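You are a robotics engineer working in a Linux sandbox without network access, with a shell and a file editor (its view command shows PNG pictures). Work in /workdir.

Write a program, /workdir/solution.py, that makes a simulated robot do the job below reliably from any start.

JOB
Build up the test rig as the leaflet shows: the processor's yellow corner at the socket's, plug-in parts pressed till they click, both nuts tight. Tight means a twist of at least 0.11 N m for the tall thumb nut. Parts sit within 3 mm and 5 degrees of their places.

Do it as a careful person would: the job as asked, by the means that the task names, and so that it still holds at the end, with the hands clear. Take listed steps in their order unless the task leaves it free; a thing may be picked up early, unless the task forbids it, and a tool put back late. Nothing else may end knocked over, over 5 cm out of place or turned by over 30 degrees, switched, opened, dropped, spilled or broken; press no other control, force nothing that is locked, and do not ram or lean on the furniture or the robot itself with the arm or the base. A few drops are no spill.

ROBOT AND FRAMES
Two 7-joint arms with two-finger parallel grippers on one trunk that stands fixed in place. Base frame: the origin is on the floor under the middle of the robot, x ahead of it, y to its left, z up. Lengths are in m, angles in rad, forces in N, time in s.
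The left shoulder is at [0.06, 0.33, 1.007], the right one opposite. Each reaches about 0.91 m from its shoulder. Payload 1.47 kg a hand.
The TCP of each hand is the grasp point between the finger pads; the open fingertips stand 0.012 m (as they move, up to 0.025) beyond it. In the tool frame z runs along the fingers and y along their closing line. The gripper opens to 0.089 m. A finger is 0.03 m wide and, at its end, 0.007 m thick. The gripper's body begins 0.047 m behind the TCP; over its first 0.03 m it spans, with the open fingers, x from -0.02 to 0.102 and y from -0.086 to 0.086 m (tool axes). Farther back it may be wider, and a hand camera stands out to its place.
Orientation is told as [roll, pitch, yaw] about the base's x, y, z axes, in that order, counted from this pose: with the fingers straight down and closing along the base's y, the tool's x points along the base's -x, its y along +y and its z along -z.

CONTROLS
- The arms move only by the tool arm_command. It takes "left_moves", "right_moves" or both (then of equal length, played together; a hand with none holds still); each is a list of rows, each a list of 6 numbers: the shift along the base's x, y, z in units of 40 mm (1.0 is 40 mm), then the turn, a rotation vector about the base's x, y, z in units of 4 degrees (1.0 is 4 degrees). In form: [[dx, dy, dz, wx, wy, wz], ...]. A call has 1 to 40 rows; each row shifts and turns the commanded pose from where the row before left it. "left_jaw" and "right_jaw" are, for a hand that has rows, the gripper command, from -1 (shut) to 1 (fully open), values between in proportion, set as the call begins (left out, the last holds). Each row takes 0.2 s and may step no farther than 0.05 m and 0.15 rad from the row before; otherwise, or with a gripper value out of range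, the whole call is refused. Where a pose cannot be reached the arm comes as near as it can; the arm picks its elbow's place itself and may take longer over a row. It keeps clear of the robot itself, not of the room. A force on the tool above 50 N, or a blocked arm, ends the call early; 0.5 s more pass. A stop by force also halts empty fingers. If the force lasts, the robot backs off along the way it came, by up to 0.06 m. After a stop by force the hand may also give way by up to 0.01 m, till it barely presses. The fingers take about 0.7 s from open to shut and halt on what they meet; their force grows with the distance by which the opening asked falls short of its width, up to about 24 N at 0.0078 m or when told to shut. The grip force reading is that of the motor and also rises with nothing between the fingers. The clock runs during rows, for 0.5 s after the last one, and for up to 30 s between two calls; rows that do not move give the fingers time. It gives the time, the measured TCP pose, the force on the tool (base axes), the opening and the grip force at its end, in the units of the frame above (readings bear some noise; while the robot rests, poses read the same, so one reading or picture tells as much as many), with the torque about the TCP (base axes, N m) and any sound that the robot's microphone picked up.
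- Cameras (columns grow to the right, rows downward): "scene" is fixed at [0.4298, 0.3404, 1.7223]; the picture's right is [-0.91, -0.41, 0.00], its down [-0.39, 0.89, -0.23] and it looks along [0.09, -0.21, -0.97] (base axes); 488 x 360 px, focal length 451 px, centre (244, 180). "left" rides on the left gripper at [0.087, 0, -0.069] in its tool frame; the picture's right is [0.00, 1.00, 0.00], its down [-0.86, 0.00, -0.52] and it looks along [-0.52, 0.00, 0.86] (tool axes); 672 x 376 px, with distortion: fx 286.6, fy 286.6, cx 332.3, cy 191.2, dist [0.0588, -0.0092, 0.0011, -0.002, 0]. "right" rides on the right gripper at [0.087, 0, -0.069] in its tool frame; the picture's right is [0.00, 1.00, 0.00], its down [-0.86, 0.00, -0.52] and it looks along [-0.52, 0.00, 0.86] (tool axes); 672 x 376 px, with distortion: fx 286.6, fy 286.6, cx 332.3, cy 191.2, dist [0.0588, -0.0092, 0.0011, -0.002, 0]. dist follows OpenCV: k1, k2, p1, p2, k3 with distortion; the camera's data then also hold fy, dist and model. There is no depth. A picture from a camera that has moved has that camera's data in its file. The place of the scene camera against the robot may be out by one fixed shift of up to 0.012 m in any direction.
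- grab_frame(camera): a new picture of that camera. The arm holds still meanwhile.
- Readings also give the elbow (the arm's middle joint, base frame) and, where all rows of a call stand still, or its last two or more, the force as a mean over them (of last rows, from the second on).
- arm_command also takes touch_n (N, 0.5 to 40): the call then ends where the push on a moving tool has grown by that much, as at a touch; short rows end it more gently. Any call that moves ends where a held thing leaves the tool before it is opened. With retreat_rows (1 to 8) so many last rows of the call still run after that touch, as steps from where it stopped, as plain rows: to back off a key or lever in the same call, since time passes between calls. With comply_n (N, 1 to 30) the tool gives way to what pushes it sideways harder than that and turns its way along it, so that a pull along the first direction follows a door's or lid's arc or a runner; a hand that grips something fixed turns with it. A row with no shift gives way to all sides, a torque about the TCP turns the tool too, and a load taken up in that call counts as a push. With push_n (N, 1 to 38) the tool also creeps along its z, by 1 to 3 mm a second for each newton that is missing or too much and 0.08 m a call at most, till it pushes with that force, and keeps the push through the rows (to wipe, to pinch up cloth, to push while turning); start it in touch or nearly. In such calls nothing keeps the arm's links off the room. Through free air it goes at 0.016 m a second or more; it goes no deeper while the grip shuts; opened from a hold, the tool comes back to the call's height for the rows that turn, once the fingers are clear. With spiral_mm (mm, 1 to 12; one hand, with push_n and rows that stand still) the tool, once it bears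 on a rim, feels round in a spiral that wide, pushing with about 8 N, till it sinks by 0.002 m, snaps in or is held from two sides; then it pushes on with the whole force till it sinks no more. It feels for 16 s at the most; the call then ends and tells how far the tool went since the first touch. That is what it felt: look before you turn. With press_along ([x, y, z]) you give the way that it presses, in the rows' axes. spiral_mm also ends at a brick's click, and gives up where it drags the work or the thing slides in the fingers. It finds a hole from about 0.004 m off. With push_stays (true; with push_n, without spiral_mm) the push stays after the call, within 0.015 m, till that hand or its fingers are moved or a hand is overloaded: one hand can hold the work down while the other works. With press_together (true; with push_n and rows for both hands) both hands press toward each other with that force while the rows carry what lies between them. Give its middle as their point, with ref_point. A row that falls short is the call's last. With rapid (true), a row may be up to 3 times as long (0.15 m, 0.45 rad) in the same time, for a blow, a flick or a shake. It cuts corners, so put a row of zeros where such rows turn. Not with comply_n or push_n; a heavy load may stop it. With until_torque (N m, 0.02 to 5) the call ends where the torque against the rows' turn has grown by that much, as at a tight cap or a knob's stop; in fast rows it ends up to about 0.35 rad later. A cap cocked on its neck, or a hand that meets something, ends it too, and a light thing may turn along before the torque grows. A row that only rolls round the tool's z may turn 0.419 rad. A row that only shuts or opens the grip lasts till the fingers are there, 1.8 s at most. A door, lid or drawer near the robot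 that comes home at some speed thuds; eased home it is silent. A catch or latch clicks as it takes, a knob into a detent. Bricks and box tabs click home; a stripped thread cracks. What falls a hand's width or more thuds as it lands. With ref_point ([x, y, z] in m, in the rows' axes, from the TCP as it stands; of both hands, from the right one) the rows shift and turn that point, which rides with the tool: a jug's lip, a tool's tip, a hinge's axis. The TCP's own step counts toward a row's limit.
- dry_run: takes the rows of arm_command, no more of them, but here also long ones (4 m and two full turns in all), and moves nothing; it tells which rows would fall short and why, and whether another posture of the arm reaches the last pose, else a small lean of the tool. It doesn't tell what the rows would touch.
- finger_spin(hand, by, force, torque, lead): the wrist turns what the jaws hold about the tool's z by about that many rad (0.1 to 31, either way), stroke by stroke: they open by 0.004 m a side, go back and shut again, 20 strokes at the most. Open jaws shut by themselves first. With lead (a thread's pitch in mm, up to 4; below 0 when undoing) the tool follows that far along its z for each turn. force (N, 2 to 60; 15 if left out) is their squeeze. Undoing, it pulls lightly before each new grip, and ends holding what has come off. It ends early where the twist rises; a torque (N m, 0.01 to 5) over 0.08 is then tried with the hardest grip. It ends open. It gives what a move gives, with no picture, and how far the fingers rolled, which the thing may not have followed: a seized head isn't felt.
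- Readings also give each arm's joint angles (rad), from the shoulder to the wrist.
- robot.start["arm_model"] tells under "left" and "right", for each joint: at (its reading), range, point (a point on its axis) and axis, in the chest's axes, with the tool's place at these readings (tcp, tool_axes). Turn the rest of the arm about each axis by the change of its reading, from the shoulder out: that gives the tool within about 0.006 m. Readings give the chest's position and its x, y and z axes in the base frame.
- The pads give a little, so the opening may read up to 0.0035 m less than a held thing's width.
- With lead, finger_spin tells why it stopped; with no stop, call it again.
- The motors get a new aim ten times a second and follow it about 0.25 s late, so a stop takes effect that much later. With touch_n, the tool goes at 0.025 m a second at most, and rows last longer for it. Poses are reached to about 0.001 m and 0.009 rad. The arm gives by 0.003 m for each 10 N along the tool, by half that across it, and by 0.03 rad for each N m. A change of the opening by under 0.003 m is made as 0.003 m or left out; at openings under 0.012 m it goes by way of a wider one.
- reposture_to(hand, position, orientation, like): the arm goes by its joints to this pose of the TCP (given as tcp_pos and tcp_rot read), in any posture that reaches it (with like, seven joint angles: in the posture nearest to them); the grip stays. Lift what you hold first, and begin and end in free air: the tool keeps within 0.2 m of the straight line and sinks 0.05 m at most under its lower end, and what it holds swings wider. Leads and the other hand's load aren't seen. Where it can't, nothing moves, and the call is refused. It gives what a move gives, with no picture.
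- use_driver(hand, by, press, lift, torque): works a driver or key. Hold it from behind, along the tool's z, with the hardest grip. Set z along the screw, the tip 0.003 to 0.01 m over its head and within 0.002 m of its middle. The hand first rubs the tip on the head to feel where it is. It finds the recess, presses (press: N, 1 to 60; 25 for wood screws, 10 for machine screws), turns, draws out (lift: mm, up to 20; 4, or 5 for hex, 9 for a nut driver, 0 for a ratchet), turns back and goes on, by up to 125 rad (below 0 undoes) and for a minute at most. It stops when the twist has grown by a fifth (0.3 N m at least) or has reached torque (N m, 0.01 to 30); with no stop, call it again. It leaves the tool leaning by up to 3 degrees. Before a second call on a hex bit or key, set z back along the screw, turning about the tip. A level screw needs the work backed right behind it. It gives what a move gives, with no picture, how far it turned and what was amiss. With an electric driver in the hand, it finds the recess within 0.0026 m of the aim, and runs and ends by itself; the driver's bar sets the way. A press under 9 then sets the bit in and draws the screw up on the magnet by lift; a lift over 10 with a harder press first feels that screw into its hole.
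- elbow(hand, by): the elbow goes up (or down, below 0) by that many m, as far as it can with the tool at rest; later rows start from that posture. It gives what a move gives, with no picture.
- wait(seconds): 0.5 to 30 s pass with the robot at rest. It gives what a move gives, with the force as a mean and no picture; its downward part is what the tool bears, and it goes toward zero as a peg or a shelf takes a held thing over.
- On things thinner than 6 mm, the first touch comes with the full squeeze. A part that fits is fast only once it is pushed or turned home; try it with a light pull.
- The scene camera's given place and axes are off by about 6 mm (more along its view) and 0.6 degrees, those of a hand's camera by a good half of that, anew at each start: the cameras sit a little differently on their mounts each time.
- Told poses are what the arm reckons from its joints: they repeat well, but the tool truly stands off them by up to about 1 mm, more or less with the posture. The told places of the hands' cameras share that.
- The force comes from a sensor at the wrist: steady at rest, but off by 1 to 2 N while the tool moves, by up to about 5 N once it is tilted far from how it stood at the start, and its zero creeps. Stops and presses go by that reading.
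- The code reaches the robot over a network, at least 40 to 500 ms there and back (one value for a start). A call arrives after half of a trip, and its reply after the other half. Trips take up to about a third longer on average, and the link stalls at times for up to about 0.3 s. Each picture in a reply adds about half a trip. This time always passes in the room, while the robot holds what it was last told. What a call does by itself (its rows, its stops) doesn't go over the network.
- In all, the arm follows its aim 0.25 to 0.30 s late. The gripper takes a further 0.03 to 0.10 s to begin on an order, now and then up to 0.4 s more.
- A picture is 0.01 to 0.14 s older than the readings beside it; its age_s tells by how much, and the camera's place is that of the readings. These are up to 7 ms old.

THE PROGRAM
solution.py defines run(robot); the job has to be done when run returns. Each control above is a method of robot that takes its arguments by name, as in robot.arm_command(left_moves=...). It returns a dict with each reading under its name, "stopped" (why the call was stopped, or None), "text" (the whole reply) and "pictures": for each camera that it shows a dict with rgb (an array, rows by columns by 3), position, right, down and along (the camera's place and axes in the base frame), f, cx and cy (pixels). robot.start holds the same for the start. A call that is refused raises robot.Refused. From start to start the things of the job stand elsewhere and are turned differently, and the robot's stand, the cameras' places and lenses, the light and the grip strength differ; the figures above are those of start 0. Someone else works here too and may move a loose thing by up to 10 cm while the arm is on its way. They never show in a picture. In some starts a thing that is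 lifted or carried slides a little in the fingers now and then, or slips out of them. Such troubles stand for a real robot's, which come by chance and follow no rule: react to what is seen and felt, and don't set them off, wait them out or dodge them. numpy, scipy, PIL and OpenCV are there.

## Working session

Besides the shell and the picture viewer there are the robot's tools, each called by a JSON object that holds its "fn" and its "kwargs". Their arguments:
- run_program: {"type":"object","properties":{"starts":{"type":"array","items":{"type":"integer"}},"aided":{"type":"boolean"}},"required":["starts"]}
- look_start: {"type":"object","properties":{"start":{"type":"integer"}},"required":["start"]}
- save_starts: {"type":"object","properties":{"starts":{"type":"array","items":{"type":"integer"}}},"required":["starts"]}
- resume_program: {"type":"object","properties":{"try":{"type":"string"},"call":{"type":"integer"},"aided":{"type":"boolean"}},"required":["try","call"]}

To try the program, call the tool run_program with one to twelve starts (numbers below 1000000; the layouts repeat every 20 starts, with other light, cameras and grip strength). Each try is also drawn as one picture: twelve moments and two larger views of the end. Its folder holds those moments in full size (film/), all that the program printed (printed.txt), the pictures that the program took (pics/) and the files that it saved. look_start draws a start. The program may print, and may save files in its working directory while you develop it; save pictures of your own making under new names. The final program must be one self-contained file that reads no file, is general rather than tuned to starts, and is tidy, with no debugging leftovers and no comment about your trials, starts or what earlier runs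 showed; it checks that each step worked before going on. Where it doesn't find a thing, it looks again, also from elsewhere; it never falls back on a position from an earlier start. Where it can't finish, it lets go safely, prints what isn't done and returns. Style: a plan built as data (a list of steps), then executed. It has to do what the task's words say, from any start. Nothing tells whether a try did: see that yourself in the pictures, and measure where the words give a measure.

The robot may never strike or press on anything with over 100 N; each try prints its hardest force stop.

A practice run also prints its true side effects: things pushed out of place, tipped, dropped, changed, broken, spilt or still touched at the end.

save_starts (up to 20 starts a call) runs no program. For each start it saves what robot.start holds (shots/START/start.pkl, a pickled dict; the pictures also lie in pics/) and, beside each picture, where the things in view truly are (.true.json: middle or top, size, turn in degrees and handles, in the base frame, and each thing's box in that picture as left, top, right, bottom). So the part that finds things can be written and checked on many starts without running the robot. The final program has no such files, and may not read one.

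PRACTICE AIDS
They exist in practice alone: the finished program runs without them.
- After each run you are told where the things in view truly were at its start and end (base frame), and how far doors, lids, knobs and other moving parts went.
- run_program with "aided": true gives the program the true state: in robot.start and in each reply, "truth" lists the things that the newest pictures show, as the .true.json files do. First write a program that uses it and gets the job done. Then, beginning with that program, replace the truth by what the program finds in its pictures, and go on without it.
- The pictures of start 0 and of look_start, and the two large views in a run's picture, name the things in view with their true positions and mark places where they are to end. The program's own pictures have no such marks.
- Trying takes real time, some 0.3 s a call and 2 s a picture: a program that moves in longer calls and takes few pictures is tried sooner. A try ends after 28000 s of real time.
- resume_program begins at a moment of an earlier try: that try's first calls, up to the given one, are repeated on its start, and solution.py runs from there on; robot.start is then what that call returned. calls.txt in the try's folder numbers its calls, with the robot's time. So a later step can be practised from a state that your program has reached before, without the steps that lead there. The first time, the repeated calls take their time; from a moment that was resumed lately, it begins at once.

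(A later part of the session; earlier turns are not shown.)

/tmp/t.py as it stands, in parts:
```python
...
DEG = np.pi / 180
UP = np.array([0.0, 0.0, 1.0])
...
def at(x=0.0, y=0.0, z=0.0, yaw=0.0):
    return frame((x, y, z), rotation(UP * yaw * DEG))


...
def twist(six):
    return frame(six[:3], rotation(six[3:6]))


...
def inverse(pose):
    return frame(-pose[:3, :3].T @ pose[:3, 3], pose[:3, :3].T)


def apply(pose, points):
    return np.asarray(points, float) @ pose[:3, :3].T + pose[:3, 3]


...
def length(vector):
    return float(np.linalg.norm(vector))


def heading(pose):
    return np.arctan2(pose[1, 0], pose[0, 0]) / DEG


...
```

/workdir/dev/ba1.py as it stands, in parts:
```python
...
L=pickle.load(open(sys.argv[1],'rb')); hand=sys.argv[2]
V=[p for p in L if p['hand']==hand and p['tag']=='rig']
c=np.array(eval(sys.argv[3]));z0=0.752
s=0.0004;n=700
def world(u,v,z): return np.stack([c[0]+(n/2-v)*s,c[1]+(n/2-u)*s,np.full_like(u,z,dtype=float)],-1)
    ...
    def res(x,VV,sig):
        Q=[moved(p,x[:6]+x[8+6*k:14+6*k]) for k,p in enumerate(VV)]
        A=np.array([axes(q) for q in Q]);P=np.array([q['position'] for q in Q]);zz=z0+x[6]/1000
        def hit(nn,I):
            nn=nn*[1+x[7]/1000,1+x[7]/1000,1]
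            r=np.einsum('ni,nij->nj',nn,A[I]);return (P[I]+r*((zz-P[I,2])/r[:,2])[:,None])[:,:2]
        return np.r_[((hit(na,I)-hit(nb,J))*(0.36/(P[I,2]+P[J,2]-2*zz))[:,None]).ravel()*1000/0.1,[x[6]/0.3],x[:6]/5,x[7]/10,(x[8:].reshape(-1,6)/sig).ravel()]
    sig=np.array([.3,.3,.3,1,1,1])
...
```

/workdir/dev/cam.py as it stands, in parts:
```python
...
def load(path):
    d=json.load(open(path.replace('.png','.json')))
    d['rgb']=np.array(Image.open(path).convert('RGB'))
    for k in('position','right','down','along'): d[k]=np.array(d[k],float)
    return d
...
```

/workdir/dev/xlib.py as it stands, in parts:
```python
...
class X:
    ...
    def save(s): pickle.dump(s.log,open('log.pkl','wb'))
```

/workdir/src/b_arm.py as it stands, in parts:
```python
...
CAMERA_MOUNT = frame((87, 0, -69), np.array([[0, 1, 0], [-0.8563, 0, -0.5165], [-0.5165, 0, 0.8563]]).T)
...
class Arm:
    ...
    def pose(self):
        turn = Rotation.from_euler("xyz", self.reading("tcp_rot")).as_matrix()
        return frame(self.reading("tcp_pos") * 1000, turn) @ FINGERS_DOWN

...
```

```bash
cd /workdir/dev; cat > sh.py <<'E'
import pickle,sys,numpy as np,cv2
from PIL import Image,ImageDraw
def grid(ims,out,cols,labels=None):
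    ims=[Image.fromarray(np.ascontiguousarray(i).astype(np.uint8)) for i in ims]
    w=max(i.size[0] for i in ims);h=max(i.size[1] for i in ims)
    W=Image.new('RGB',(w*cols,h*((len(ims)+cols-1)//cols)))
    for k,im in enumerate(ims):
        if labels: ImageDraw.Draw(im).text((3,3),str(labels[k]),fill=(255,255,0))
        W.paste(im,((k%cols)*w,(k//cols)*h))
    W.save(out)
def up(rgb,s,g=0.8): return cv2.resize((255*(rgb[::-1,::-1]/255.)**g).astype(np.uint8),None,fx=s,fy=s,interpolation=cv2.INTER_CUBIC)
if __name__=='__main__':
    L=pickle.load(open(sys.argv[1],'rb')); idx=eval(sys.argv[2])
    grid([up(L[i]['rgb'],float(sys.argv[4])) for i in idx],'/workdir/v/a.png',int(sys.argv[3]),[f"{i} {L[i]['tag']}" for i in idx])
E
python3 -c "
import pickle
L=pickle.load(open('../runs/005_start11/log.pkl','rb'));print([(i,p['hand'][0],p['tag']) for i,p in enumerate(L)])"; python3 sh.py ../runs/005_start11/log.pkl "[37,38,40,41,43,45,51,54]" 2 1.4
```

```text
[(0, 'r', 'rig'), (1, 'r', 'rig'), (2, 'r', 'rig'), (3, 'r', 'rig'), (4, 'r', 'rig'), (5, 'r', 'rig'), (6, 'r', 'rig'), (7, 'r', 'rig'), (8, 'r', 'rig'), (9, 'r', 'rig'), (10, 'r', 'rig'), (11, 'r', 'rig'), (12, 'r', 'small'), (13, 'r', 'small'), (14, 'r', 'small'), (15, 'r', 'small'), (16, 'r', 'small'), (17, 'r', 'small'), (18, 'r', 'loose'), (19, 'r', 'loose'), (20, 'r', 'loose'), (21, 'r', 'loose'), (22, 'r', 'loose'), (23, 'r', 'loose'), (24, 'r', 'loose'), (25, 'r', 'loose'), (26, 'l', 'rig'), (27, 'l', 'rig'), (28, 'l', 'rig'), (29, 'l', 'rig'), (30, 'l', 'rig'), (31, 'l', 'rig'), (32, 'l', 'rig'), (33, 'l', 'rig'), (34, 'l', 'pad'), (35, 'l', 'pad'), (36, 'l', 'pad'), (37, 'l', 'pad'), (38, 'l', 'pad'), (39, 'l', 'pad'), (40, 'l', 'pad'), (41, 'l', 'pad'), (42, 'l', 'pad'), (43, 'l', 'pad'), (44, 'l', 'pad'), (45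, 'l', 'pad'), (46, 'l', 'jaw'), (47, 'l', 'jaw'), (48, 'l', 'jaw'), (49, 'l', 'jaw'), (50, 'l', 'jaw'), (51, 'r', 'other'), (52, 'r', 'other'), (53, 'r', 'other'), (54, 'r', 'other'), (55, 'r', 'other'), (56, 'r', 'other')]
```

View /workdir/v/a.png

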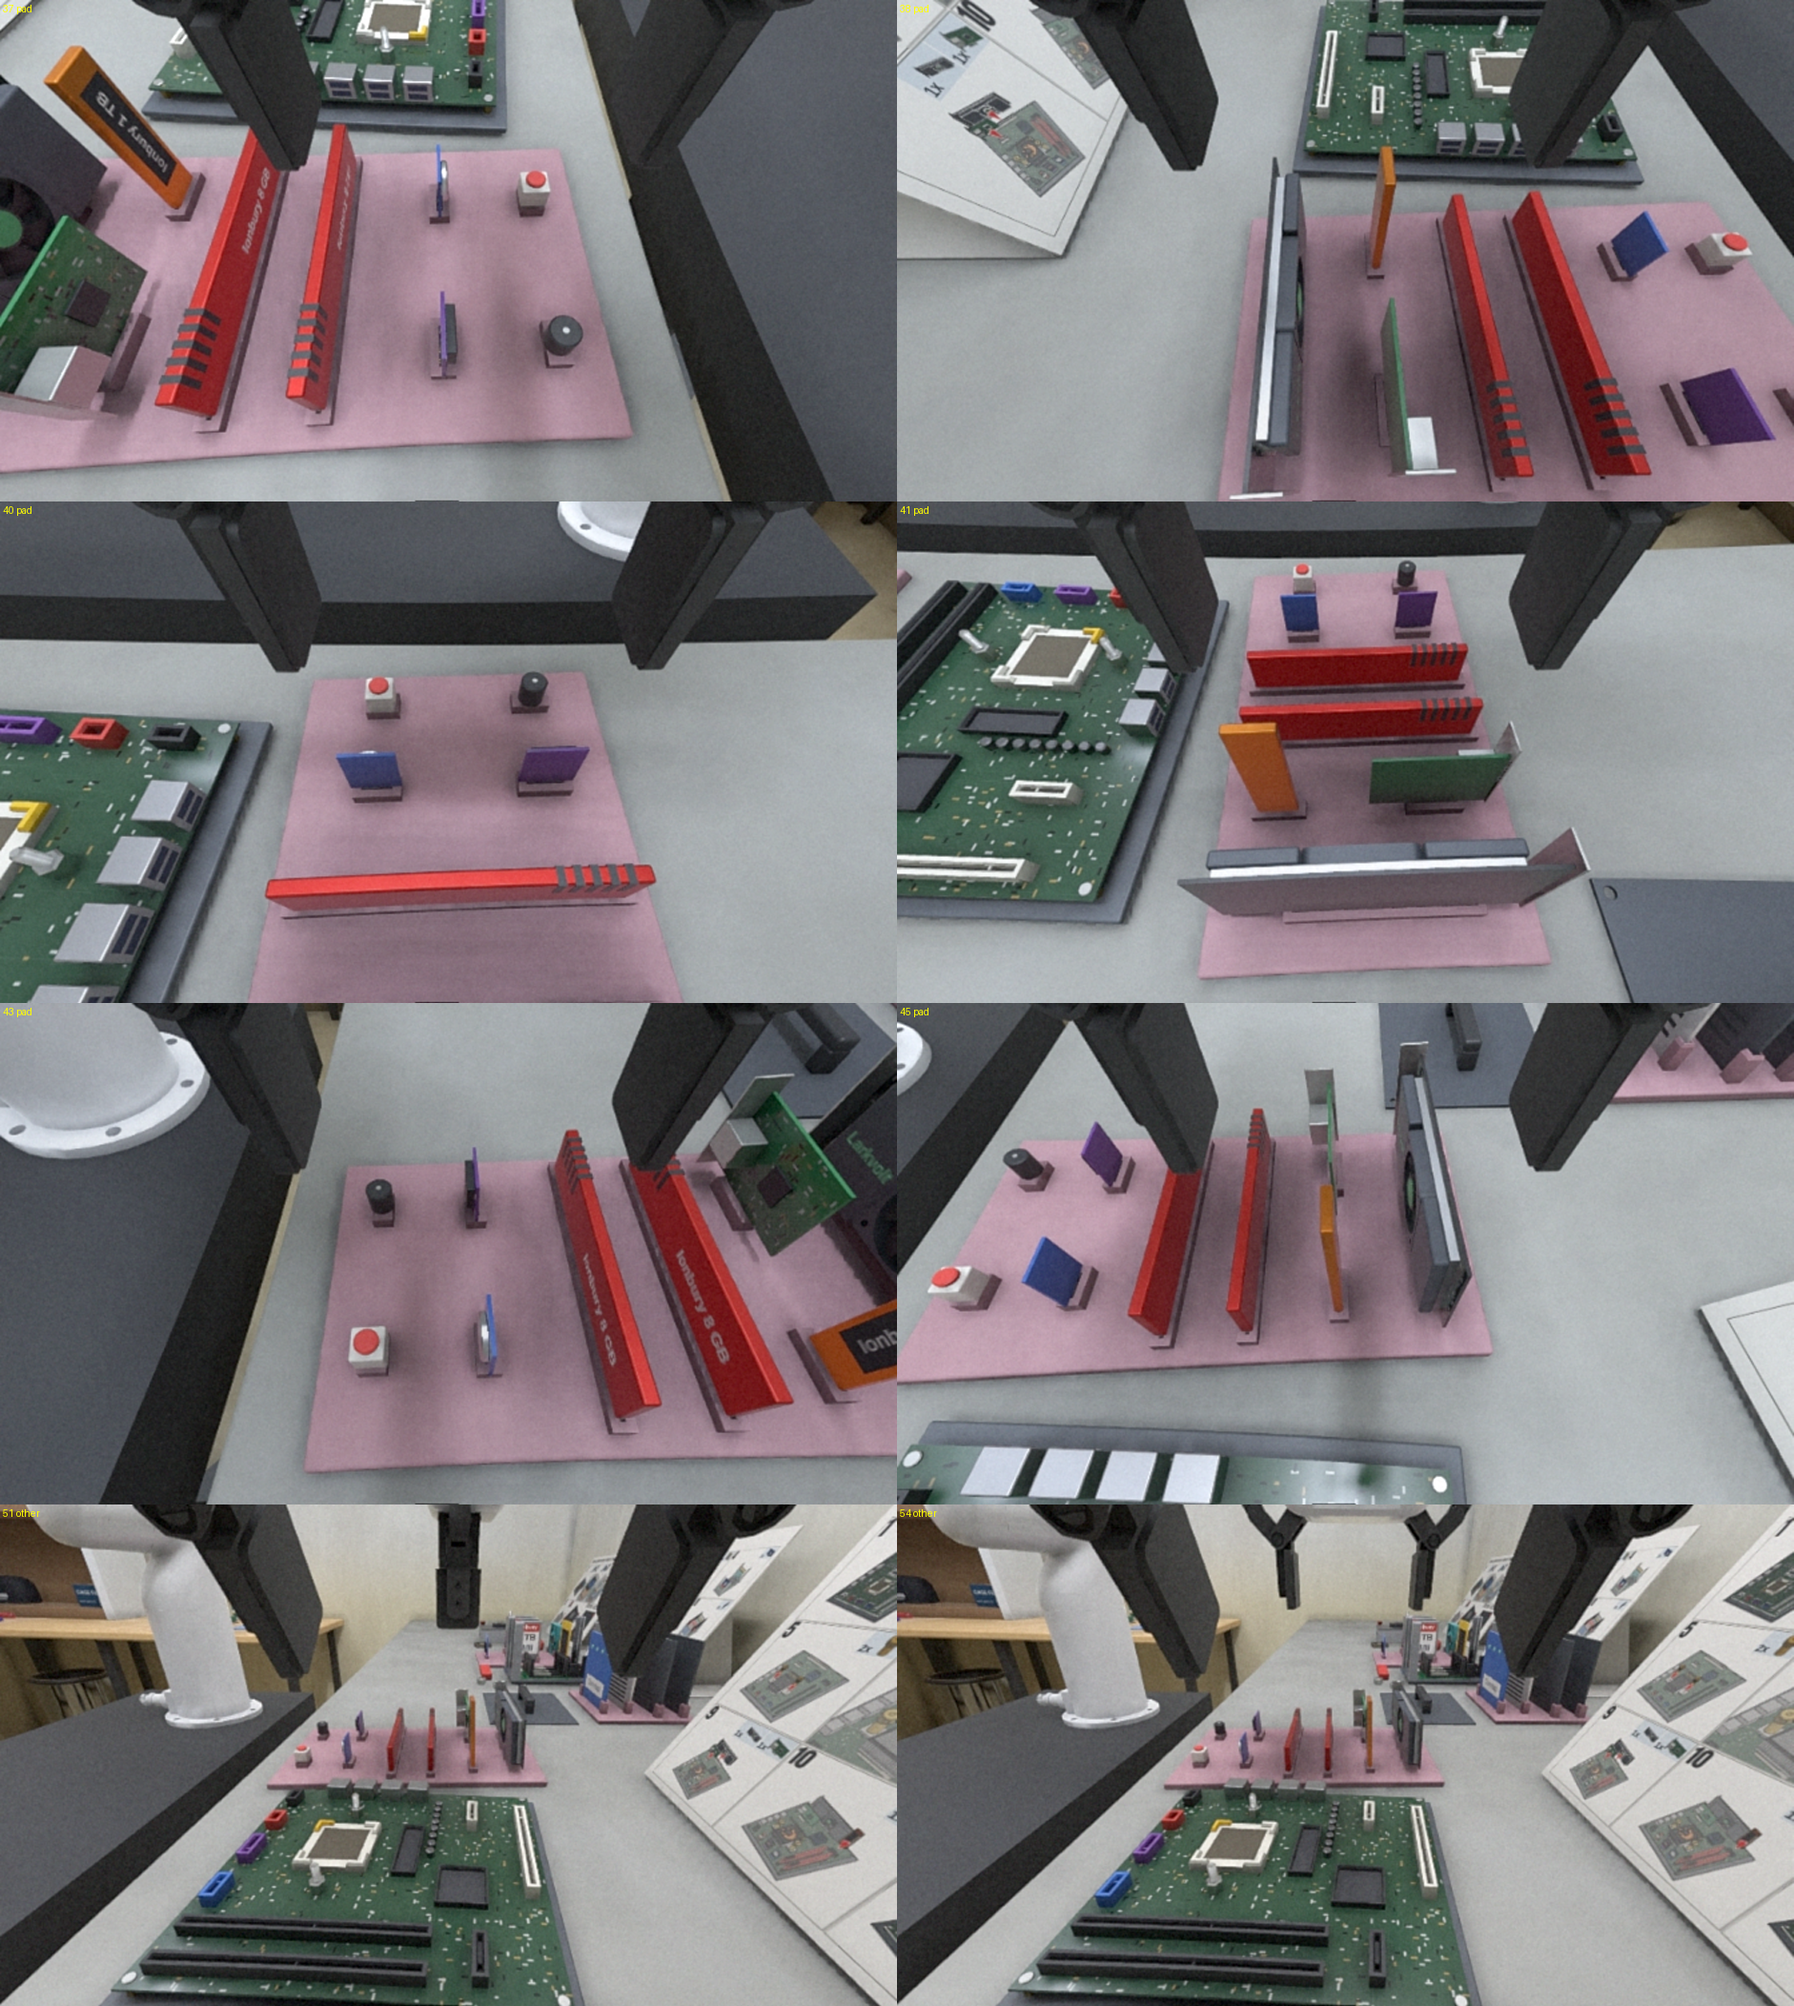

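```bash
cd /workdir/src; cat > c_shapes.py <<'E'
# ---------------------------------------------------------------- shapes


class Prism:
    """A convex outline, listed anticlockwise, drawn out along x, y or z."""

    def __init__(self, outline, span, colour, axis=2):
        order = np.roll([0, 1, 2], axis + 1)
        outline = np.array(outline, float)
        count = len(outline)
        sides = np.roll(outline, -1, 0) - outline
        outward = np.c_[sides[:, 1], -sides[:, 0], np.zeros(count)] / np.hypot(*sides.T)[:, None]
        self.colour = np.array(colour, float)
        self.corners = np.vstack([np.c_[outline, np.full(count, end)] for end in span])[:, order]
        self.normals = np.vstack([outward, -UP, UP])[:, order]
        self.offsets = (self.normals @ self.corners.T).max(1)
        self.edges = []  # two corners and the two faces that meet there
        for k in range(count):
            after = (k + 1) % count
            self.edges += [(k, after, k, count), (k + count, after + count, k, count + 1),
                           (k, k + count, k, (k - 1) % count)]


def box(xs, ys, zs, colour):
    return Prism([(xs[0], ys[0]), (xs[1], ys[0]), (xs[1], ys[1]), (xs[0], ys[1])], zs, colour)


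def block(x, y, size_x, size_y, zs, colour):
    return box((x - size_x / 2, x + size_x / 2), (y - size_y / 2, y + size_y / 2), zs, colour)


def disc(a, b, diameter, span, colour, axis=2, sides=16):
    angles = (np.arange(sides) + 0.5) * 2 * np.pi / sides
    radius = diameter / (1 + np.cos(np.pi / sides))
    return Prism(np.c_[a + radius * np.cos(angles), b + radius * np.sin(angles)], span, colour, axis)


def rim(x, y, size_x, size_y, wall, zs, colour):
    return [prism for side in (-0.5, 0.5) for prism in (
        block(x + side * (size_x - wall), y, wall, size_y, zs, colour),
        block(x, y + side * (size_y - wall), size_x, wall, zs, colour))]


class Shape:
    """Prisms, with points strewn along their edges."""

    def __init__(self, prisms, spacing=1.5):
        self.prisms = prisms
        corners = np.vstack([prism.corners for prism in prisms])
        self.low, self.high = corners.min(0), corners.max(0)
        self.middle = (self.low + self.high) / 2
        self.corners = np.array([(x, y, z) for x in (self.low[0], self.high[0])
                                 for y in (self.low[1], self.high[1]) for z in (self.low[2], self.high[2])])
        samples = []
        for prism in prisms:
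            for a, b, first, second in prism.edges:
                run = prism.corners[b] - prism.corners[a]
                count = int(length(run) / spacing + 0.7)
                samples += [(prism.corners[a] + run * (k + 0.5) / count, run / length(run),
                             prism.normals[first], prism.normals[second]) for k in range(count)]
        self.points, self.tangents, *self.faces = np.array(samples).transpose(1, 0, 2)


@dataclass(eq=False)
class Thing:
    name: str
    shape: Shape
    pose: np.ndarray = None

    @property
    def middle(self):
        return apply(self.pose, self.shape.middle)


E
cat > e_vision.py <<'E'
# ---------------------------------------------------------------- vision

TABLE_GREY = np.array([160.0, 160.0, 157.0])


class View:
    """One picture, with its lens and the camera's pose."""

    def __init__(self, picture, pose):
        self.pose = pose
        self.image = picture["rgb"].astype(np.float32)
        self.size = np.array(self.image.shape[1::-1])
        self.focal = picture["f"]
        self.lens = np.array([[self.focal, 0, picture["cx"]], [0, picture.get("fy", self.focal), picture["cy"]], [0, 0, 1]])
        self.distortion = np.array(picture.get("dist", np.zeros(5)), float)
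        self.fingers = []

    def project(self, points):
        """Pixels of points; those that are far outside the picture get -1000."""
        x, y, z = np.moveaxis(apply(inverse(self.pose), points), -1, 0)
        outside = (z < 10) | (np.hypot(x, y) > 1.6 * z)
        z = np.where(outside, 1e6, z)
        x, y = x / z, y / z
        k1, k2, p1, p2, _ = self.distortion
        r2 = x * x + y * y
        radial = 1 + r2 * (k1 + k2 * r2)
        flat = np.stack([x * radial + 2 * p1 * x * y + p2 * (r2 + 2 * x * x),
                         y * radial + 2 * p2 * x * y + p1 * (r2 + 2 * y * y)], -1)
        return np.where(outside[..., None], -1000, flat * self.lens.diagonal()[:2] + self.lens[:2, 2])

    def inside(self, pixels, margin=0):
        return ((pixels >= margin) & (pixels <= self.size - 1 - margin)).all(-1)

    def sample(self, pixels):
        return cv2.remap(self.image, pixels.astype(np.float32), None, cv2.INTER_LINEAR,
                         borderMode=cv2.BORDER_REPLICATE)

    def render(self, pixels, things):
        """Colour, depth and index of the thing that each pixel should show (-1 for the table)."""
        layout = pixels.shape[:-1]
        flat = cv2.undistortPoints(pixels.reshape(-1, 1, 2).astype(float), self.lens, self.distortion)[:, 0]
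        rays = np.c_[flat, np.ones(len(flat))]
        colour = np.tile(TABLE_GREY, (len(rays), 1))
        depth, owner = np.full(len(rays), 1e4), np.full(len(rays), -1)
        for index, thing in enumerate(things):
            to_camera = inverse(self.pose) @ thing.pose
            near = self._covered(flat, apply(to_camera, thing.shape.corners))
            if not len(near):
                continue
            eye, near_flat = inverse(to_camera)[:3, 3], flat[near]
            for prism in thing.shape.prisms:
                tried = near[self._covered(near_flat, apply(to_camera, prism.corners))]
                if not len(tried):
                    continue
                slope = rays[tried] @ (to_camera[:3, :3] @ prism.normals.T) + 1e-12
                reach = (prism.offsets - prism.normals @ eye) / slope
                entries = np.where(slope < 0, reach, -np.inf)
                entry = entries.max(1)
                hit = (entry > 0) & (entry < np.where(slope > 0, reach, np.inf).min(1)) & (entry < depth[tried])
                light = 0.62 + 0.38 * np.maximum(prism.normals @ thing.pose[2, :3], 0)
                colour[tried[hit]] = light[entries[hit].argmax(1), None] * prism.colour
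                depth[tried[hit]], owner[tried[hit]] = entry[hit], index
        return colour.reshape(*layout, 3), depth.reshape(layout), owner.reshape(layout)

    @staticmethod
    def _covered(flat, corners):
        if corners[:, 2].min() < 1:
            return np.arange(len(flat) if corners[:, 2].max() > 1 else 0)
        seen = corners[:, :2] / corners[:, 2:]
        (left, top), (right, bottom) = seen.min(0), seen.max(0)
        return np.flatnonzero((flat[:, 0] >= left) & (flat[:, 0] <= right) & (flat[:, 1] >= top) & (flat[:, 1] <= bottom))


class Edges:
    """A thing's visible edge points in one view, and how well each matches at shifts across its edge."""

    PROFILE = np.arange(-4.75, 5, 0.5)  # pixels across an edge
    BLUR = np.exp(-0.5 * (np.arange(-2, 2.1, 0.5) / 0.85) ** 2)

    def __init__(self, view, thing, others, reach):
        shape, scene = thing.shape, [thing, *others, *view.fingers]
        to_eye = apply(inverse(thing.pose), view.pose[:3, 3]) - shape.points
        points = apply(thing.pose, shape.points)
        pixels = view.project(points)
        along = view.project(apply(thing.pose, shape.points + 0.1 * shape.tangents)) - pixels
        depths = apply(inverse(view.pose), points)[:, 2]
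        facing = np.maximum(*[(to_eye * normals).sum(1) for normals in shape.faces]) > 0
        chosen = np.flatnonzero(facing & view.inside(pixels, 6) & (np.hypot(*along.T) * depths > 0.025 * view.focal))
        self.view, self.chosen = view, chosen[:0]
        if len(chosen):
            chosen = chosen[view.render(pixels[chosen], scene)[1] > depths[chosen] - 0.3]
        if not len(chosen):
            return
        pixels, along = pixels[chosen], along[chosen] / np.hypot(*along[chosen].T)[:, None]
        across = along[:, ::-1] * (1, -1)
        drawn, _, owner = view.render(pixels[:, None] + across[:, None] * self.PROFILE[:, None], scene)
        middle = len(self.PROFILE) // 2
        clear = (np.linalg.norm(drawn[:, middle] - drawn[:, middle - 1], axis=1) > 18) & (owner <= len(others)).all(1)
        self.chosen, self.pixels, self.across = chosen[clear], pixels[clear], across[clear]
        if len(self.chosen):
            self._match(drawn[clear], along[clear], reach)

    def _match(self, drawn, along, reach):
        windows = np.lib.stride_tricks.sliding_window_view
        expected = windows(drawn, len(self.BLUR), 1) @ (self.BLUR / self.BLUR.sum())
        expected -= expected.mean(1, keepdims=True)
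        width, steps = expected.shape[1], int(2 * reach) + 1
        offsets = (np.arange(width + 2 * steps) - (width - 1) / 2 - steps) * 0.5
        line = self.pixels[:, None] + self.across[:, None] * offsets[:, None]
        seen = windows(np.mean([self.view.sample(line + k * along[:, None]) for k in (-1, 0, 1)], 0), width, 1)
        seen = seen - seen.mean(-1, keepdims=True)
        energy = (expected ** 2).sum((1, 2))[:, None]
        self.scores = np.einsum("nskw,nwk->ns", seen, expected) / np.sqrt(
            energy * ((seen ** 2).sum((2, 3)) + 0.03 * energy + 3 * width * 2.0 ** 2))
        self.shifts = np.arange(-steps, steps + 1) * 0.5
        before, here, after = self.scores[:, :-2], self.scores[:, 1:-1], self.scores[:, 2:]
        self.strengths = np.where((here > before) & (here >= after), np.clip((here - 0.5) / 0.4, 0, 1) ** 2, 0)
        self.peaks = self.shifts[1:-1] + 0.25 * (after - before) / np.maximum(2 * here - before - after, 1e-6)

    def travel(self, points):
        """How many pixels across their edges the points have moved."""
        return ((self.view.project(points) - self.pixels) * self.across).sum(-1)

    def pull(self, moved, width):
        """For each point, the way left to the matching peaks near it, and their weight."""
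        ways = self.peaks - moved[:, None]
        weights = self.strengths * np.exp(-0.5 * (ways / width) ** 2)
        total = weights.sum(1) + 1e-9
        return (weights * ways).sum(1) / total, total / (total + 0.15) * weights.max(1) ** 0.25


@dataclass
class Fit:
    pose: np.ndarray
    quality: float  # how well the edges in view match, 0 to 1
    count: int  # how many edge points are in view
    information: np.ndarray  # on a twist of the frame that the fit went by


def fit(thing, views, others, spread, about=None, reaches=(6, 3, 2)):
    """Moves a thing's model onto its edges in the views, with six spreads (mm, degrees) as the prior.

    The spreads are counted in the frame `about`, by default upright axes at the thing's middle.
    """
    about = at(*thing.middle, yaw=heading(thing.pose)) if about is None else about
    within, trial = inverse(about) @ thing.pose, Thing(thing.name, thing.shape, thing.pose)
    prior = np.diag(1 / (np.array(spread) * (1, 1, 1, DEG, DEG, DEG)) ** 2)
    nudges = np.diag([0.01] * 3 + [1e-4] * 3)
    six, information, sets = np.zeros(6), np.zeros((6, 6)), []
    for reach in reaches:
        sets = [edges for edges in (Edges(view, trial, others, reach) for view in views) if len(edges.chosen)]
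        if not sets:
            return Fit(trial.pose, 0.0, 0, information)

        def travels(change):
            return [edges.travel(apply(about @ twist(change) @ within, thing.shape.points[edges.chosen])) for edges in sets]

        base = np.concatenate(travels(six))
        jacobian = np.array([(np.concatenate(travels(six + nudge)) - base) / nudge.max() for nudge in nudges]).T
        for width in np.geomspace(0.6 * reach, 0.6, 8):
            ways, weights = np.hstack([edges.pull(moved, width) for edges, moved in zip(sets, travels(six))])
            weights /= 0.8 ** 2 * max(1, len(weights) / 300)
            information = jacobian.T * weights @ jacobian
            six = six + np.linalg.solve(information + prior, jacobian.T @ (weights * ways) - prior @ six)
        trial.pose = about @ twist(six) @ within
    matches = np.concatenate([(edges.scores * (np.abs(edges.shifts - moved[:, None]) < 0.8)).max(1)
                              for edges, moved in zip(sets, travels(six))])
    return Fit(trial.pose, float(np.clip((matches - 0.3) / 0.5, 0, 1).mean()), len(matches), information)


E
cd ../dev; cat > ba2.py <<'E'
# speckle bundle adjustment of a log with 'tool' poses -> mounts
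import re,sys
s=open('ba1.py').read()
s=s.replace("V=[p for p in L if p['hand']==hand and p['tag']=='rig']","""V=[p for p in L if p['hand']==hand and p['tag']=='rig']
for p in V:
    R=p['tool'][:3,:3];p['position']=p['tool'][:3,3]/1000+R@[0.087,0,-0.069];p['right'],p['down'],p['along']=np.array([[0,1,0],[-.8563,0,-.5165],[-.5165,0,.8563]])@R.T""")
s=s[:s.index('V2=[]')].replace("x[7]/10,","x[7]/0.1,")+"pickle.dump((x[:6],D),open(f'mount_{hand}.pkl','wb'))"
exec(s)
E
for h in right left; do python3 ba2.py ../runs/005_start11/log.pkl $h "[0.381,-0.03]" | tail -n +3; done
```

```text
2309 rms 0.07907908388942632 [ 2.06 -3.24 -2.   -0.09  2.1   2.25 -0.   -0.97]
[ 0.02 -0.18  0.05] [ 1.2 -0.   0.3]
[ 0.15  0.22 -0.03] [ 0.6 -1.3  0.2]
[-0.54 -0.53 -0.13] [ 0.9 -0.6 -0.3]
[0.3  0.34 0.26] [-0.5  0.1 -0.2]
[ 0.03 -0.4   0.1 ] [ 1.2  0.  -0. ]
[-0.14  0.02 -0.07] [1.1 1.4 0.3]
[0.08 0.06 0.05] [-1.3  2.   1.1]
[-0.16  0.12 -0.45] [-0.6  1.1  0.1]
[ 0.16 -0.25 -0.27] [ 2.  -0.3 -0.4]
[-0.12  0.27  0.22] [-0.4 -0.8 -0.2]
[0.29 0.23 0.03] [-1.1  0.2  0.3]
[-0.29 -0.11  0.17] [-0.6 -1.3 -1.6]
890 rms 0.08350063829588399 [ 3.6  -3.54  5.76 -5.42  3.86  1.23  0.02 -0.16]
[-0.07  0.09  0.4 ] [-1.1 -0.1  0.3]
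[ 0.02 -0.04 -0.02] [ 0.7 -0.6  0. ]
[ 0.3  -0.13 -0.03] [ 0.7  0.5 -2.1]
[-0.1  -0.03  0.13] [0.9 0.6 0.6]
[ 0.11  0.25 -0.32] [-1.7  5.5  0.6]
[-0.08  0.09  0.02] [-0.2 -0.1 -0.2]
[ 0.11 -0.19 -0.02] [0.5 0.3 1.1]
[-0.37  0.   -0.13] [-0.8 -0.2 -0.3]
```

```bash
cd /workdir/dev; cat > ld.py <<'E'
import glob,pickle,sys
for f in sorted(glob.glob('/workdir/src/[a-e]_*.py')): exec(compile(open(f).read(),f,'exec'))
from sh import grid,up
np.set_printoptions(suppress=True,precision=2,linewidth=170)
def data5():
    L=pickle.load(open('/workdir/runs/005_start11/log.pkl','rb'));V=[]
    M={h:pickle.load(open(f'/workdir/dev/mount_{h}.pkl','rb')) for h in('left','right')};k={'left':0,'right':0}
    for p in L:
        h=p['hand'];d=M[h][0]
        if p['tag']=='rig': d=M[h][1][k[h]];k[h]+=1
        v=View(p,p['tool']@CAMERA_MOUNT@twist(np.r_[d[:3],d[3:]/1000]));v.tag=p['tag'];v.tool=p['tool'];v.opening=p['opening'];v.hand=h;V.append(v)
    return V
def ortho(V,T,xs,ys,z,s,gridmm=10):
    X,Y=np.meshgrid(np.arange(xs[1],xs[0],-s),np.arange(ys[1],ys[0],-s),indexing='ij')
    P=apply(T,np.stack([X,Y,np.full_like(X,z)],-1));st=[]
    for v in V:
        px=v.project(P);im=cv2.remap(v.image,px.astype(np.float32),None,cv2.INTER_CUBIC);im[~v.inside(px)]=np.nan
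        im[(px[...,1]>235)&(np.abs(np.abs(px[...,0]-332)-130)<50)]=np.nan;st.append(im)
    import warnings;warnings.simplefilter('ignore')
    im=np.nan_to_num(np.nanmedian(st,0));im=np.ascontiguousarray((255*np.clip(im/255,0,1)**0.65).astype(np.uint8))
    for x in range(int(np.ceil(xs[0]/gridmm))*gridmm,int(xs[1])+1,gridmm):
        r=int(round((xs[1]-x)/s));cv2.putText(im,str(x),(0,r-2),0,0.4,(255,255,0),1)
        for y in range(int(np.ceil(ys[0]/gridmm))*gridmm,int(ys[1])+1,gridmm):
            c=int(round((ys[1]-y)/s));cv2.circle(im,(c,r),1,(255,0,255),-1);cv2.putText(im,str(y),(c-10,10),0,0.4,(255,255,0),1)
    return im
E
python3 -c "
from ld import *
V=[v for v in data5() if v.tag=='rig' and v.pose[2,3]<930]
T=at(381,-30,740,-2.9)
grid([ortho(V,T,(-125,125),(-112,112),z,0.22) for z in(14,21)],'../v/a.png',2)
"
```

```text
(no output)
```

View /workdir/v/a.png

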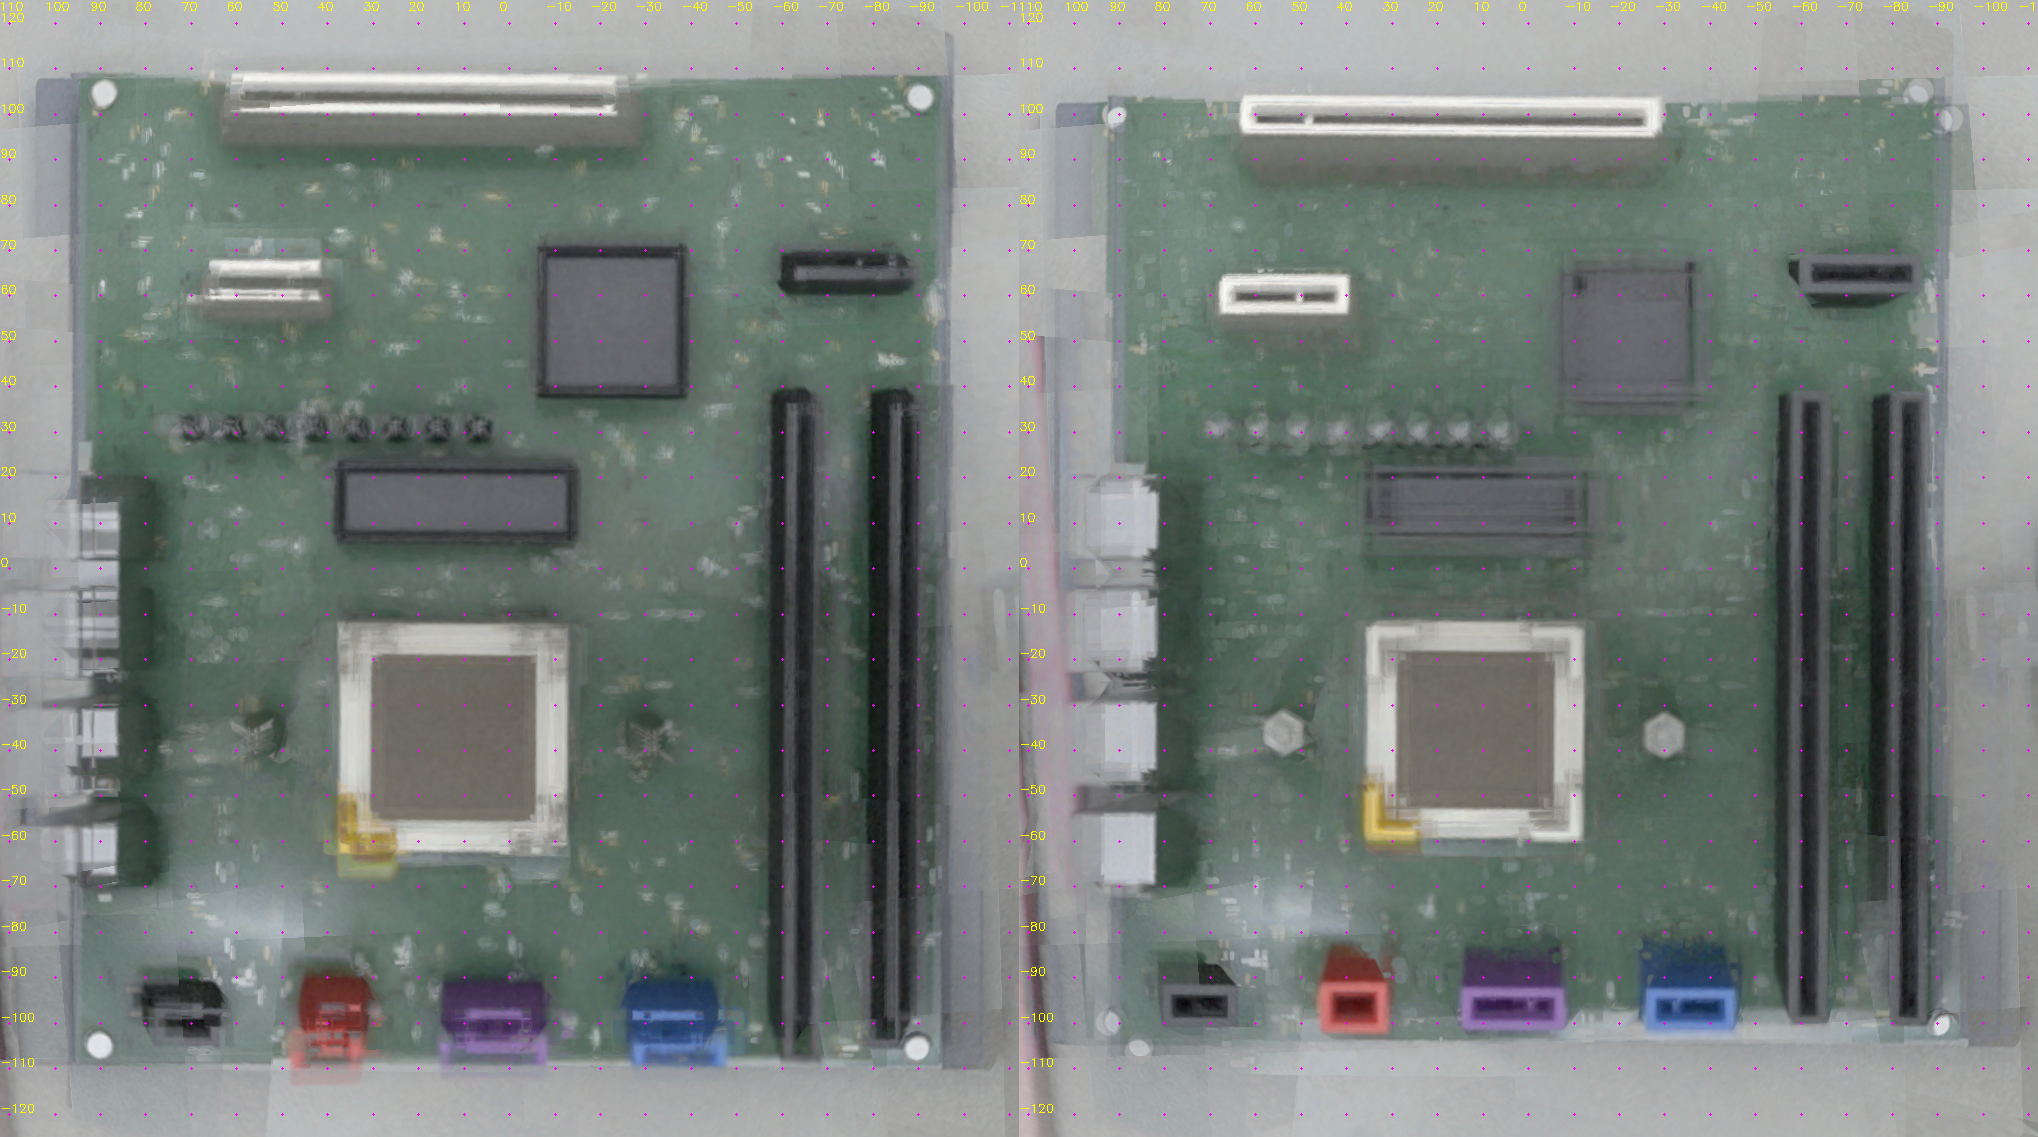

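```bash
cd /workdir/dev; cat > mf.py <<'E'
# model fitting: source text with P(v) for free numbers
from ld import *
import re
class Model:
    def __init__(s,src,spacing=1.5):
        s.src=src;s.x0=np.array([float(v) for v in re.findall(r'P\(([-\d.]+)\)',src)]);s.x=s.x0.copy();s.spacing=spacing
        k=iter(range(999));s.code=compile(re.sub(r'P\([-\d.]+\)',lambda m:f'X[{next(k)}]',src),'m','exec')
    def shape(s,x=None):
        g=dict(globals(),X=s.x if x is None else x);exec(s.code,g);return Shape(g['M'],s.spacing)
    def text(s,sd=None):
        k=iter(range(999))
        def f(m):
            i=next(k);return f'P({s.x[i]:.1f})'+('?' if sd is not None and sd[i]>0.25 else '')
        return re.sub(r'P\([-\d.]+\)',f,s.src)
def refine(m,T,V,others=(),reaches=(5,4,3,2,2),posesd=(0,0,0,0,0,1),viewsd=(.25,.25,.25,.06,.06,.06),sd0=2.0,move_views=False):
    th=Thing('t',None,T);n=len(m.x);V0=[v.pose.copy() for v in V];D=np.zeros((len(V),6));T0=T.copy();g=np.zeros(6)
    U=np.array([1,1,1,DEG,DEG,DEG])
    for reach in reaches:
        m.x+=np.random.rand(n)*1e-2
        th.shape=m.shape();th.pose=T0@twist(g)
        dP=[]
        for i in range(n):
            for e in(1e-5,-1e-5):
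                x=m.x.copy();x[i]+=e;p=m.shape(x).points
                if p.shape==th.shape.points.shape: break
            dP.append((p-th.shape.points)/e)
        S=[(k,Edges(v,th,list(others),reach)) for k,v in enumerate(V)];S=[(k,e) for k,e in S if len(e.chosen)>3]
        J=[]
        for k,e in S:
            p=th.shape.points[e.chosen];j=np.zeros((len(p),n+6+6*len(V)));W=apply(th.pose,p)
            for i in range(n): j[:,i]=e.travel(apply(th.pose,p+dP[i][e.chosen]*1e-3))/1e-3
            for i in range(6):
                d=np.eye(6)[i]*1e-4;j[:,n+i]=e.travel(apply(th.pose@twist(d),p))/1e-4
                j[:,n+6+6*k+i]=e.travel(apply(V[k].pose@inverse(twist(d))@inverse(V[k].pose),W))/1e-4
            J.append(j)
        J=np.vstack(J);cut=np.cumsum([len(e.chosen) for k,e in S])[:-1]
        pr=np.diag(1/np.r_[np.full(n,sd0),np.array(posesd)*U+1e-6,np.tile(np.array(viewsd)*U,len(V))]**2);cur=np.r_[m.x-m.x0,g,D.ravel()];dx=np.zeros(len(cur))
        for w in np.geomspace(0.6*reach,0.6,10):
            ways,wt=np.hstack([e.pull(mv,w) for (k,e),mv in zip(S,np.split(J@dx,cut))]);wt=wt/1.0
            H=J.T*wt@J+pr;dx+=np.linalg.solve(H,J.T@(wt*ways)-pr@(cur+dx))
        cur+=dx;m.x=m.x0+cur[:n];g=cur[n:n+6];D=cur[n+6:].reshape(-1,6)
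        for v,p0,d in zip(V,V0,D): v.pose=p0@twist(d)
    th.shape=m.shape();th.pose=T0@twist(g)
    print(m.text(np.sqrt(np.diag(np.linalg.inv(H)))[:n]).strip());print('# pose',th.pose[:3,3],heading(th.pose).round(2),g[3:]/DEG,'meanw',wt.mean().round(2),'rms',np.sqrt((wt*ways**2).sum()/wt.sum()).round(2))
    th.views=[View.__new__(View) for v in V]
    for a,v in zip(th.views,V): a.__dict__.update(v.__dict__)
    if not move_views:
        for v,p0 in zip(V,V0): v.pose=p0
    return th
def overlay(v,th,others=(),s=3,crop=True,pad=12,size=None):
    e=Edges(v,th,list(others),1)
    c=v.project(apply(th.pose,th.shape.corners));c=c[c[:,0]>-999]
    if not len(c): return np.zeros((10,10,3))
    lo=np.clip(c.min(0)-pad,0,v.size-2).astype(int);hi=np.maximum(np.clip(c.max(0)+pad,0,v.size),lo+2).astype(int)
    if not crop: lo,hi=np.array([0,0]),v.size
    if size: s=size/max(hi-lo)
    im=cv2.resize((255*(v.image[lo[1]:hi[1],lo[0]:hi[0]]/255)**0.7).astype(np.uint8),None,fx=s,fy=s,interpolation=cv2.INTER_CUBIC)
    if len(e.chosen):
        for p,q in zip(e.pixels,e.scores[:,2:5].max(1)):
            cv2.circle(im,tuple((((p-lo+.5)*s-.5)*16).astype(int)),14,(0,255,0) if q>0.7 else (255,0,255),-1,cv2.LINE_AA,4)
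    return im[::-1,::-1]
E
cat > m_rig.py <<'E'
from mf import *
V=[v for v in data5() if v.tag=='rig']
m=Model('''
BK=(55,55,60);WH=(235,235,228);HOLE=(15,15,18);b=P(12.0)
M=[box((P(-118),P(118)),(P(-105),P(105)),(0,P(4)),(100,105,120)),box((P(-110),P(110)),(P(-96),P(94)),(P(10.4),b),(50,90,65))]
M+=[disc(x,y,P(5.5),(b,P(14)),WH,sides=12) for x in(P(-105),P(104.5)) for y in(P(-90),P(89.5))]
cx,cy,f=P(-36.5),P(12),P(17)
M+=[block(cx,cy,P(48),P(48),(b,f),WH),block(cx,cy,P(34),P(34),(f,f+.1),(95,85,70))]
o,i,l,t=P(24),P(20.5),P(12),P(21)
for sx in(-1,1):
  for sy in(-1,1):
    c=(235,190,50) if (sx,sy)==(-1,1) else WH
    M+=[block(cx+sx*(o+i)/2,cy+sy*(o+l)/2,o-i,o-l,(f,t),c),block(cx+sx*(o+l)/2,cy+sy*(o+i)/2,o-l,o-i,(f,t),c)]
for sy in(-1,1):
    y=cy+sy*P(42);h=P(25);M+=[disc(cx,y,P(8),(b,h),(190,190,190),sides=6),disc(cx,y,P(4),(h,P(39)),(190,190,190),sides=8)]
x,y=P(14.5),P(11.5);M+=rim(x,y,P(17.5),P(53),P(1.7),(b,P(15)),(40,40,44))+[block(x,y,14.5,50,(b,P(13)),(80,78,88))]
x,y=P(54.5),P(-23);M+=rim(x,y,P(33),P(33),P(1.7),(b,P(15)),(40,40,44))+[block(x,y,30,30,(b,P(13)),(80,78,88))]
M+=[block(P(99.5),P(16.5),P(8.5),P(93),(b,P(22)),WH)]
M+=[block(P(60),P(53),P(8.5),P(28),(b,P(22)),WH)]
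x,y,t=P(65),P(-74),P(20);M+=[block(x,y,P(8),P(26),(b,t),BK),block(x,y,P(3.5),P(22),(t,t+.1),HOLE)]
for y in(P(-62),P(-84)): x,t=P(-31),P(20);M+=[block(x,y,P(139),P(8),(b,t),BK),block(x,y,P(135),P(3.5),(t,t+.1),HOLE)]
x,y,t=P(-96),P(72),P(20.5);M+=[block(x,y,P(8.5),P(16.5),(b,t),BK),block(x,y,P(4),P(12),(t,t+.1),HOLE)]
x,y,t=P(-96),P(38),P(20.5);M+=[block(x,y,P(11),P(15.5),(b,t),(205,70,65)),block(x,y,P(6),P(10),(t,t+.1),(80,18,18))]
x,y,t=P(-96),P(3),P(20.5);M+=[block(x,y,P(9),P(23),(b,t),(135,80,175)),block(x,y,P(4),P(18),(t,t+.1),(45,20,65))]
x,y,t=P(-96),P(-36),P(20.5);M+=[block(x,y,P(9),P(20),(b,t),(75,115,205)),block(x,y,P(4),P(15),(t,t+.1),(20,35,80))]
M+=[block(P(-62)+k*P(24),P(88),P(17),P(16),(b,P(26)),(185,185,195)) for k in range(4)]
M+=[disc(P(31),P(6.5)+k*P(9),P(5),(b,P(19)),(110,110,115),sides=8) for k in range(8)]
''',2.5)
th=refine(m,at(381,-30,740,-2.9),V,move_views=True,reaches=(6,5,4,3,2))
pickle.dump(th.pose,open('rigpose.pkl','wb'))
grid([overlay(V[k],th,size=950) for k in(2,7,11,17)],'../v/a.png',2)
E
time python3 m_rig.py
```

```text
BK=(55,55,60);WH=(235,235,228);HOLE=(15,15,18);b=P(12.1)
M=[box((P(-119.1),P(117.9)),(P(-105.9),P(105.3)),(0,P(0.4)),(100,105,120)),box((P(-110.6),P(109.5)),(P(-95.2),P(94.6)),(P(10.4)?,b),(50,90,65))]
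M+=[disc(x,y,P(5.1),(b,P(13.4)),WH,sides=12) for x in(P(-105.5),P(104.4)) for y in(P(-90.2),P(89.8))]
cx,cy,f=P(-36.5),P(11.7),P(16.9)
M+=[block(cx,cy,P(48.8),P(48.7),(b,f),WH),block(cx,cy,P(35.7),P(35.7),(f,f+.1),(95,85,70))]
o,i,l,t=P(23.8),P(20.6),P(12.2),P(20.2)
for sx in(-1,1):
  for sy in(-1,1):
    c=(235,190,50) if (sx,sy)==(-1,1) else WH
    M+=[block(cx+sx*(o+i)/2,cy+sy*(o+l)/2,o-i,o-l,(f,t),c),block(cx+sx*(o+l)/2,cy+sy*(o+i)/2,o-l,o-i,(f,t),c)]
for sy in(-1,1):
    y=cy+sy*P(41.9);h=P(21.0);M+=[disc(cx,y,P(8.5),(b,h),(190,190,190),sides=6),disc(cx,y,P(3.9),(h,P(33.6)),(190,190,190),sides=8)]
x,y=P(14.5),P(11.8);M+=rim(x,y,P(16.7),P(52.7),P(2.3),(b,P(15.0)),(40,40,44))+[block(x,y,14.5,50,(b,P(13.0)?),(80,78,88))]
x,y=P(54.4),P(-22.3);M+=rim(x,y,P(33.0),P(32.7),P(2.2),(b,P(15.3)),(40,40,44))+[block(x,y,30,30,(b,P(13.0)?),(80,78,88))]
M+=[block(P(98.4),P(17.7),P(8.4),P(91.5),(b,P(22.3)),WH)]
M+=[block(P(59.5),P(53.7),P(8.3),P(28.1),(b,P(22.4)),WH)]
x,y,t=P(65.4),P(-73.2),P(20.5);M+=[block(x,y,P(8.1),P(26.4),(b,t),BK),block(x,y,P(3.7),P(22.2),(t,t+.1),HOLE)]
for y in(P(-62.2),P(-84.2)): x,t=P(-30.5),P(20.5);M+=[block(x,y,P(139.7),P(8.0),(b,t),BK),block(x,y,P(135.6),P(3.8),(t,t+.1),HOLE)]
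x,y,t=P(-96.5),P(71.7),P(21.3);M+=[block(x,y,P(8.9),P(16.3),(b,t),BK),block(x,y,P(4.9),P(12.3),(t,t+.1),HOLE)]
x,y,t=P(-96.5),P(37.7),P(21.4);M+=[block(x,y,P(10.8),P(14.5),(b,t),(205,70,65)),block(x,y,P(6.6),P(9.9),(t,t+.1),(80,18,18))]
x,y,t=P(-96.5),P(2.8),P(21.5);M+=[block(x,y,P(9.0),P(22.5),(b,t),(135,80,175)),block(x,y,P(4.8),P(18.1),(t,t+.1),(45,20,65))]
x,y,t=P(-96.5),P(-36.2),P(21.5);M+=[block(x,y,P(9.0),P(19.4),(b,t),(75,115,205)),block(x,y,P(4.8),P(14.9),(t,t+.1),(20,35,80))]
M+=[block(P(-61.5)+k*P(24.0),P(86.6),P(17.1),P(15.1),(b,P(25.1)),(185,185,195)) for k in range(4)]
M+=[disc(P(30.4),P(6.8)+k*P(9.0),P(4.8),(b,P(18.4)),(110,110,115),sides=8) for k in range(8)]
# pose [381. -30. 740.] -3.22 [ 0.   -0.   -0.32] meanw 0.58 rms 0.35
real	0m49.717s
user	1m2.915s
sys	0m1.824s
```

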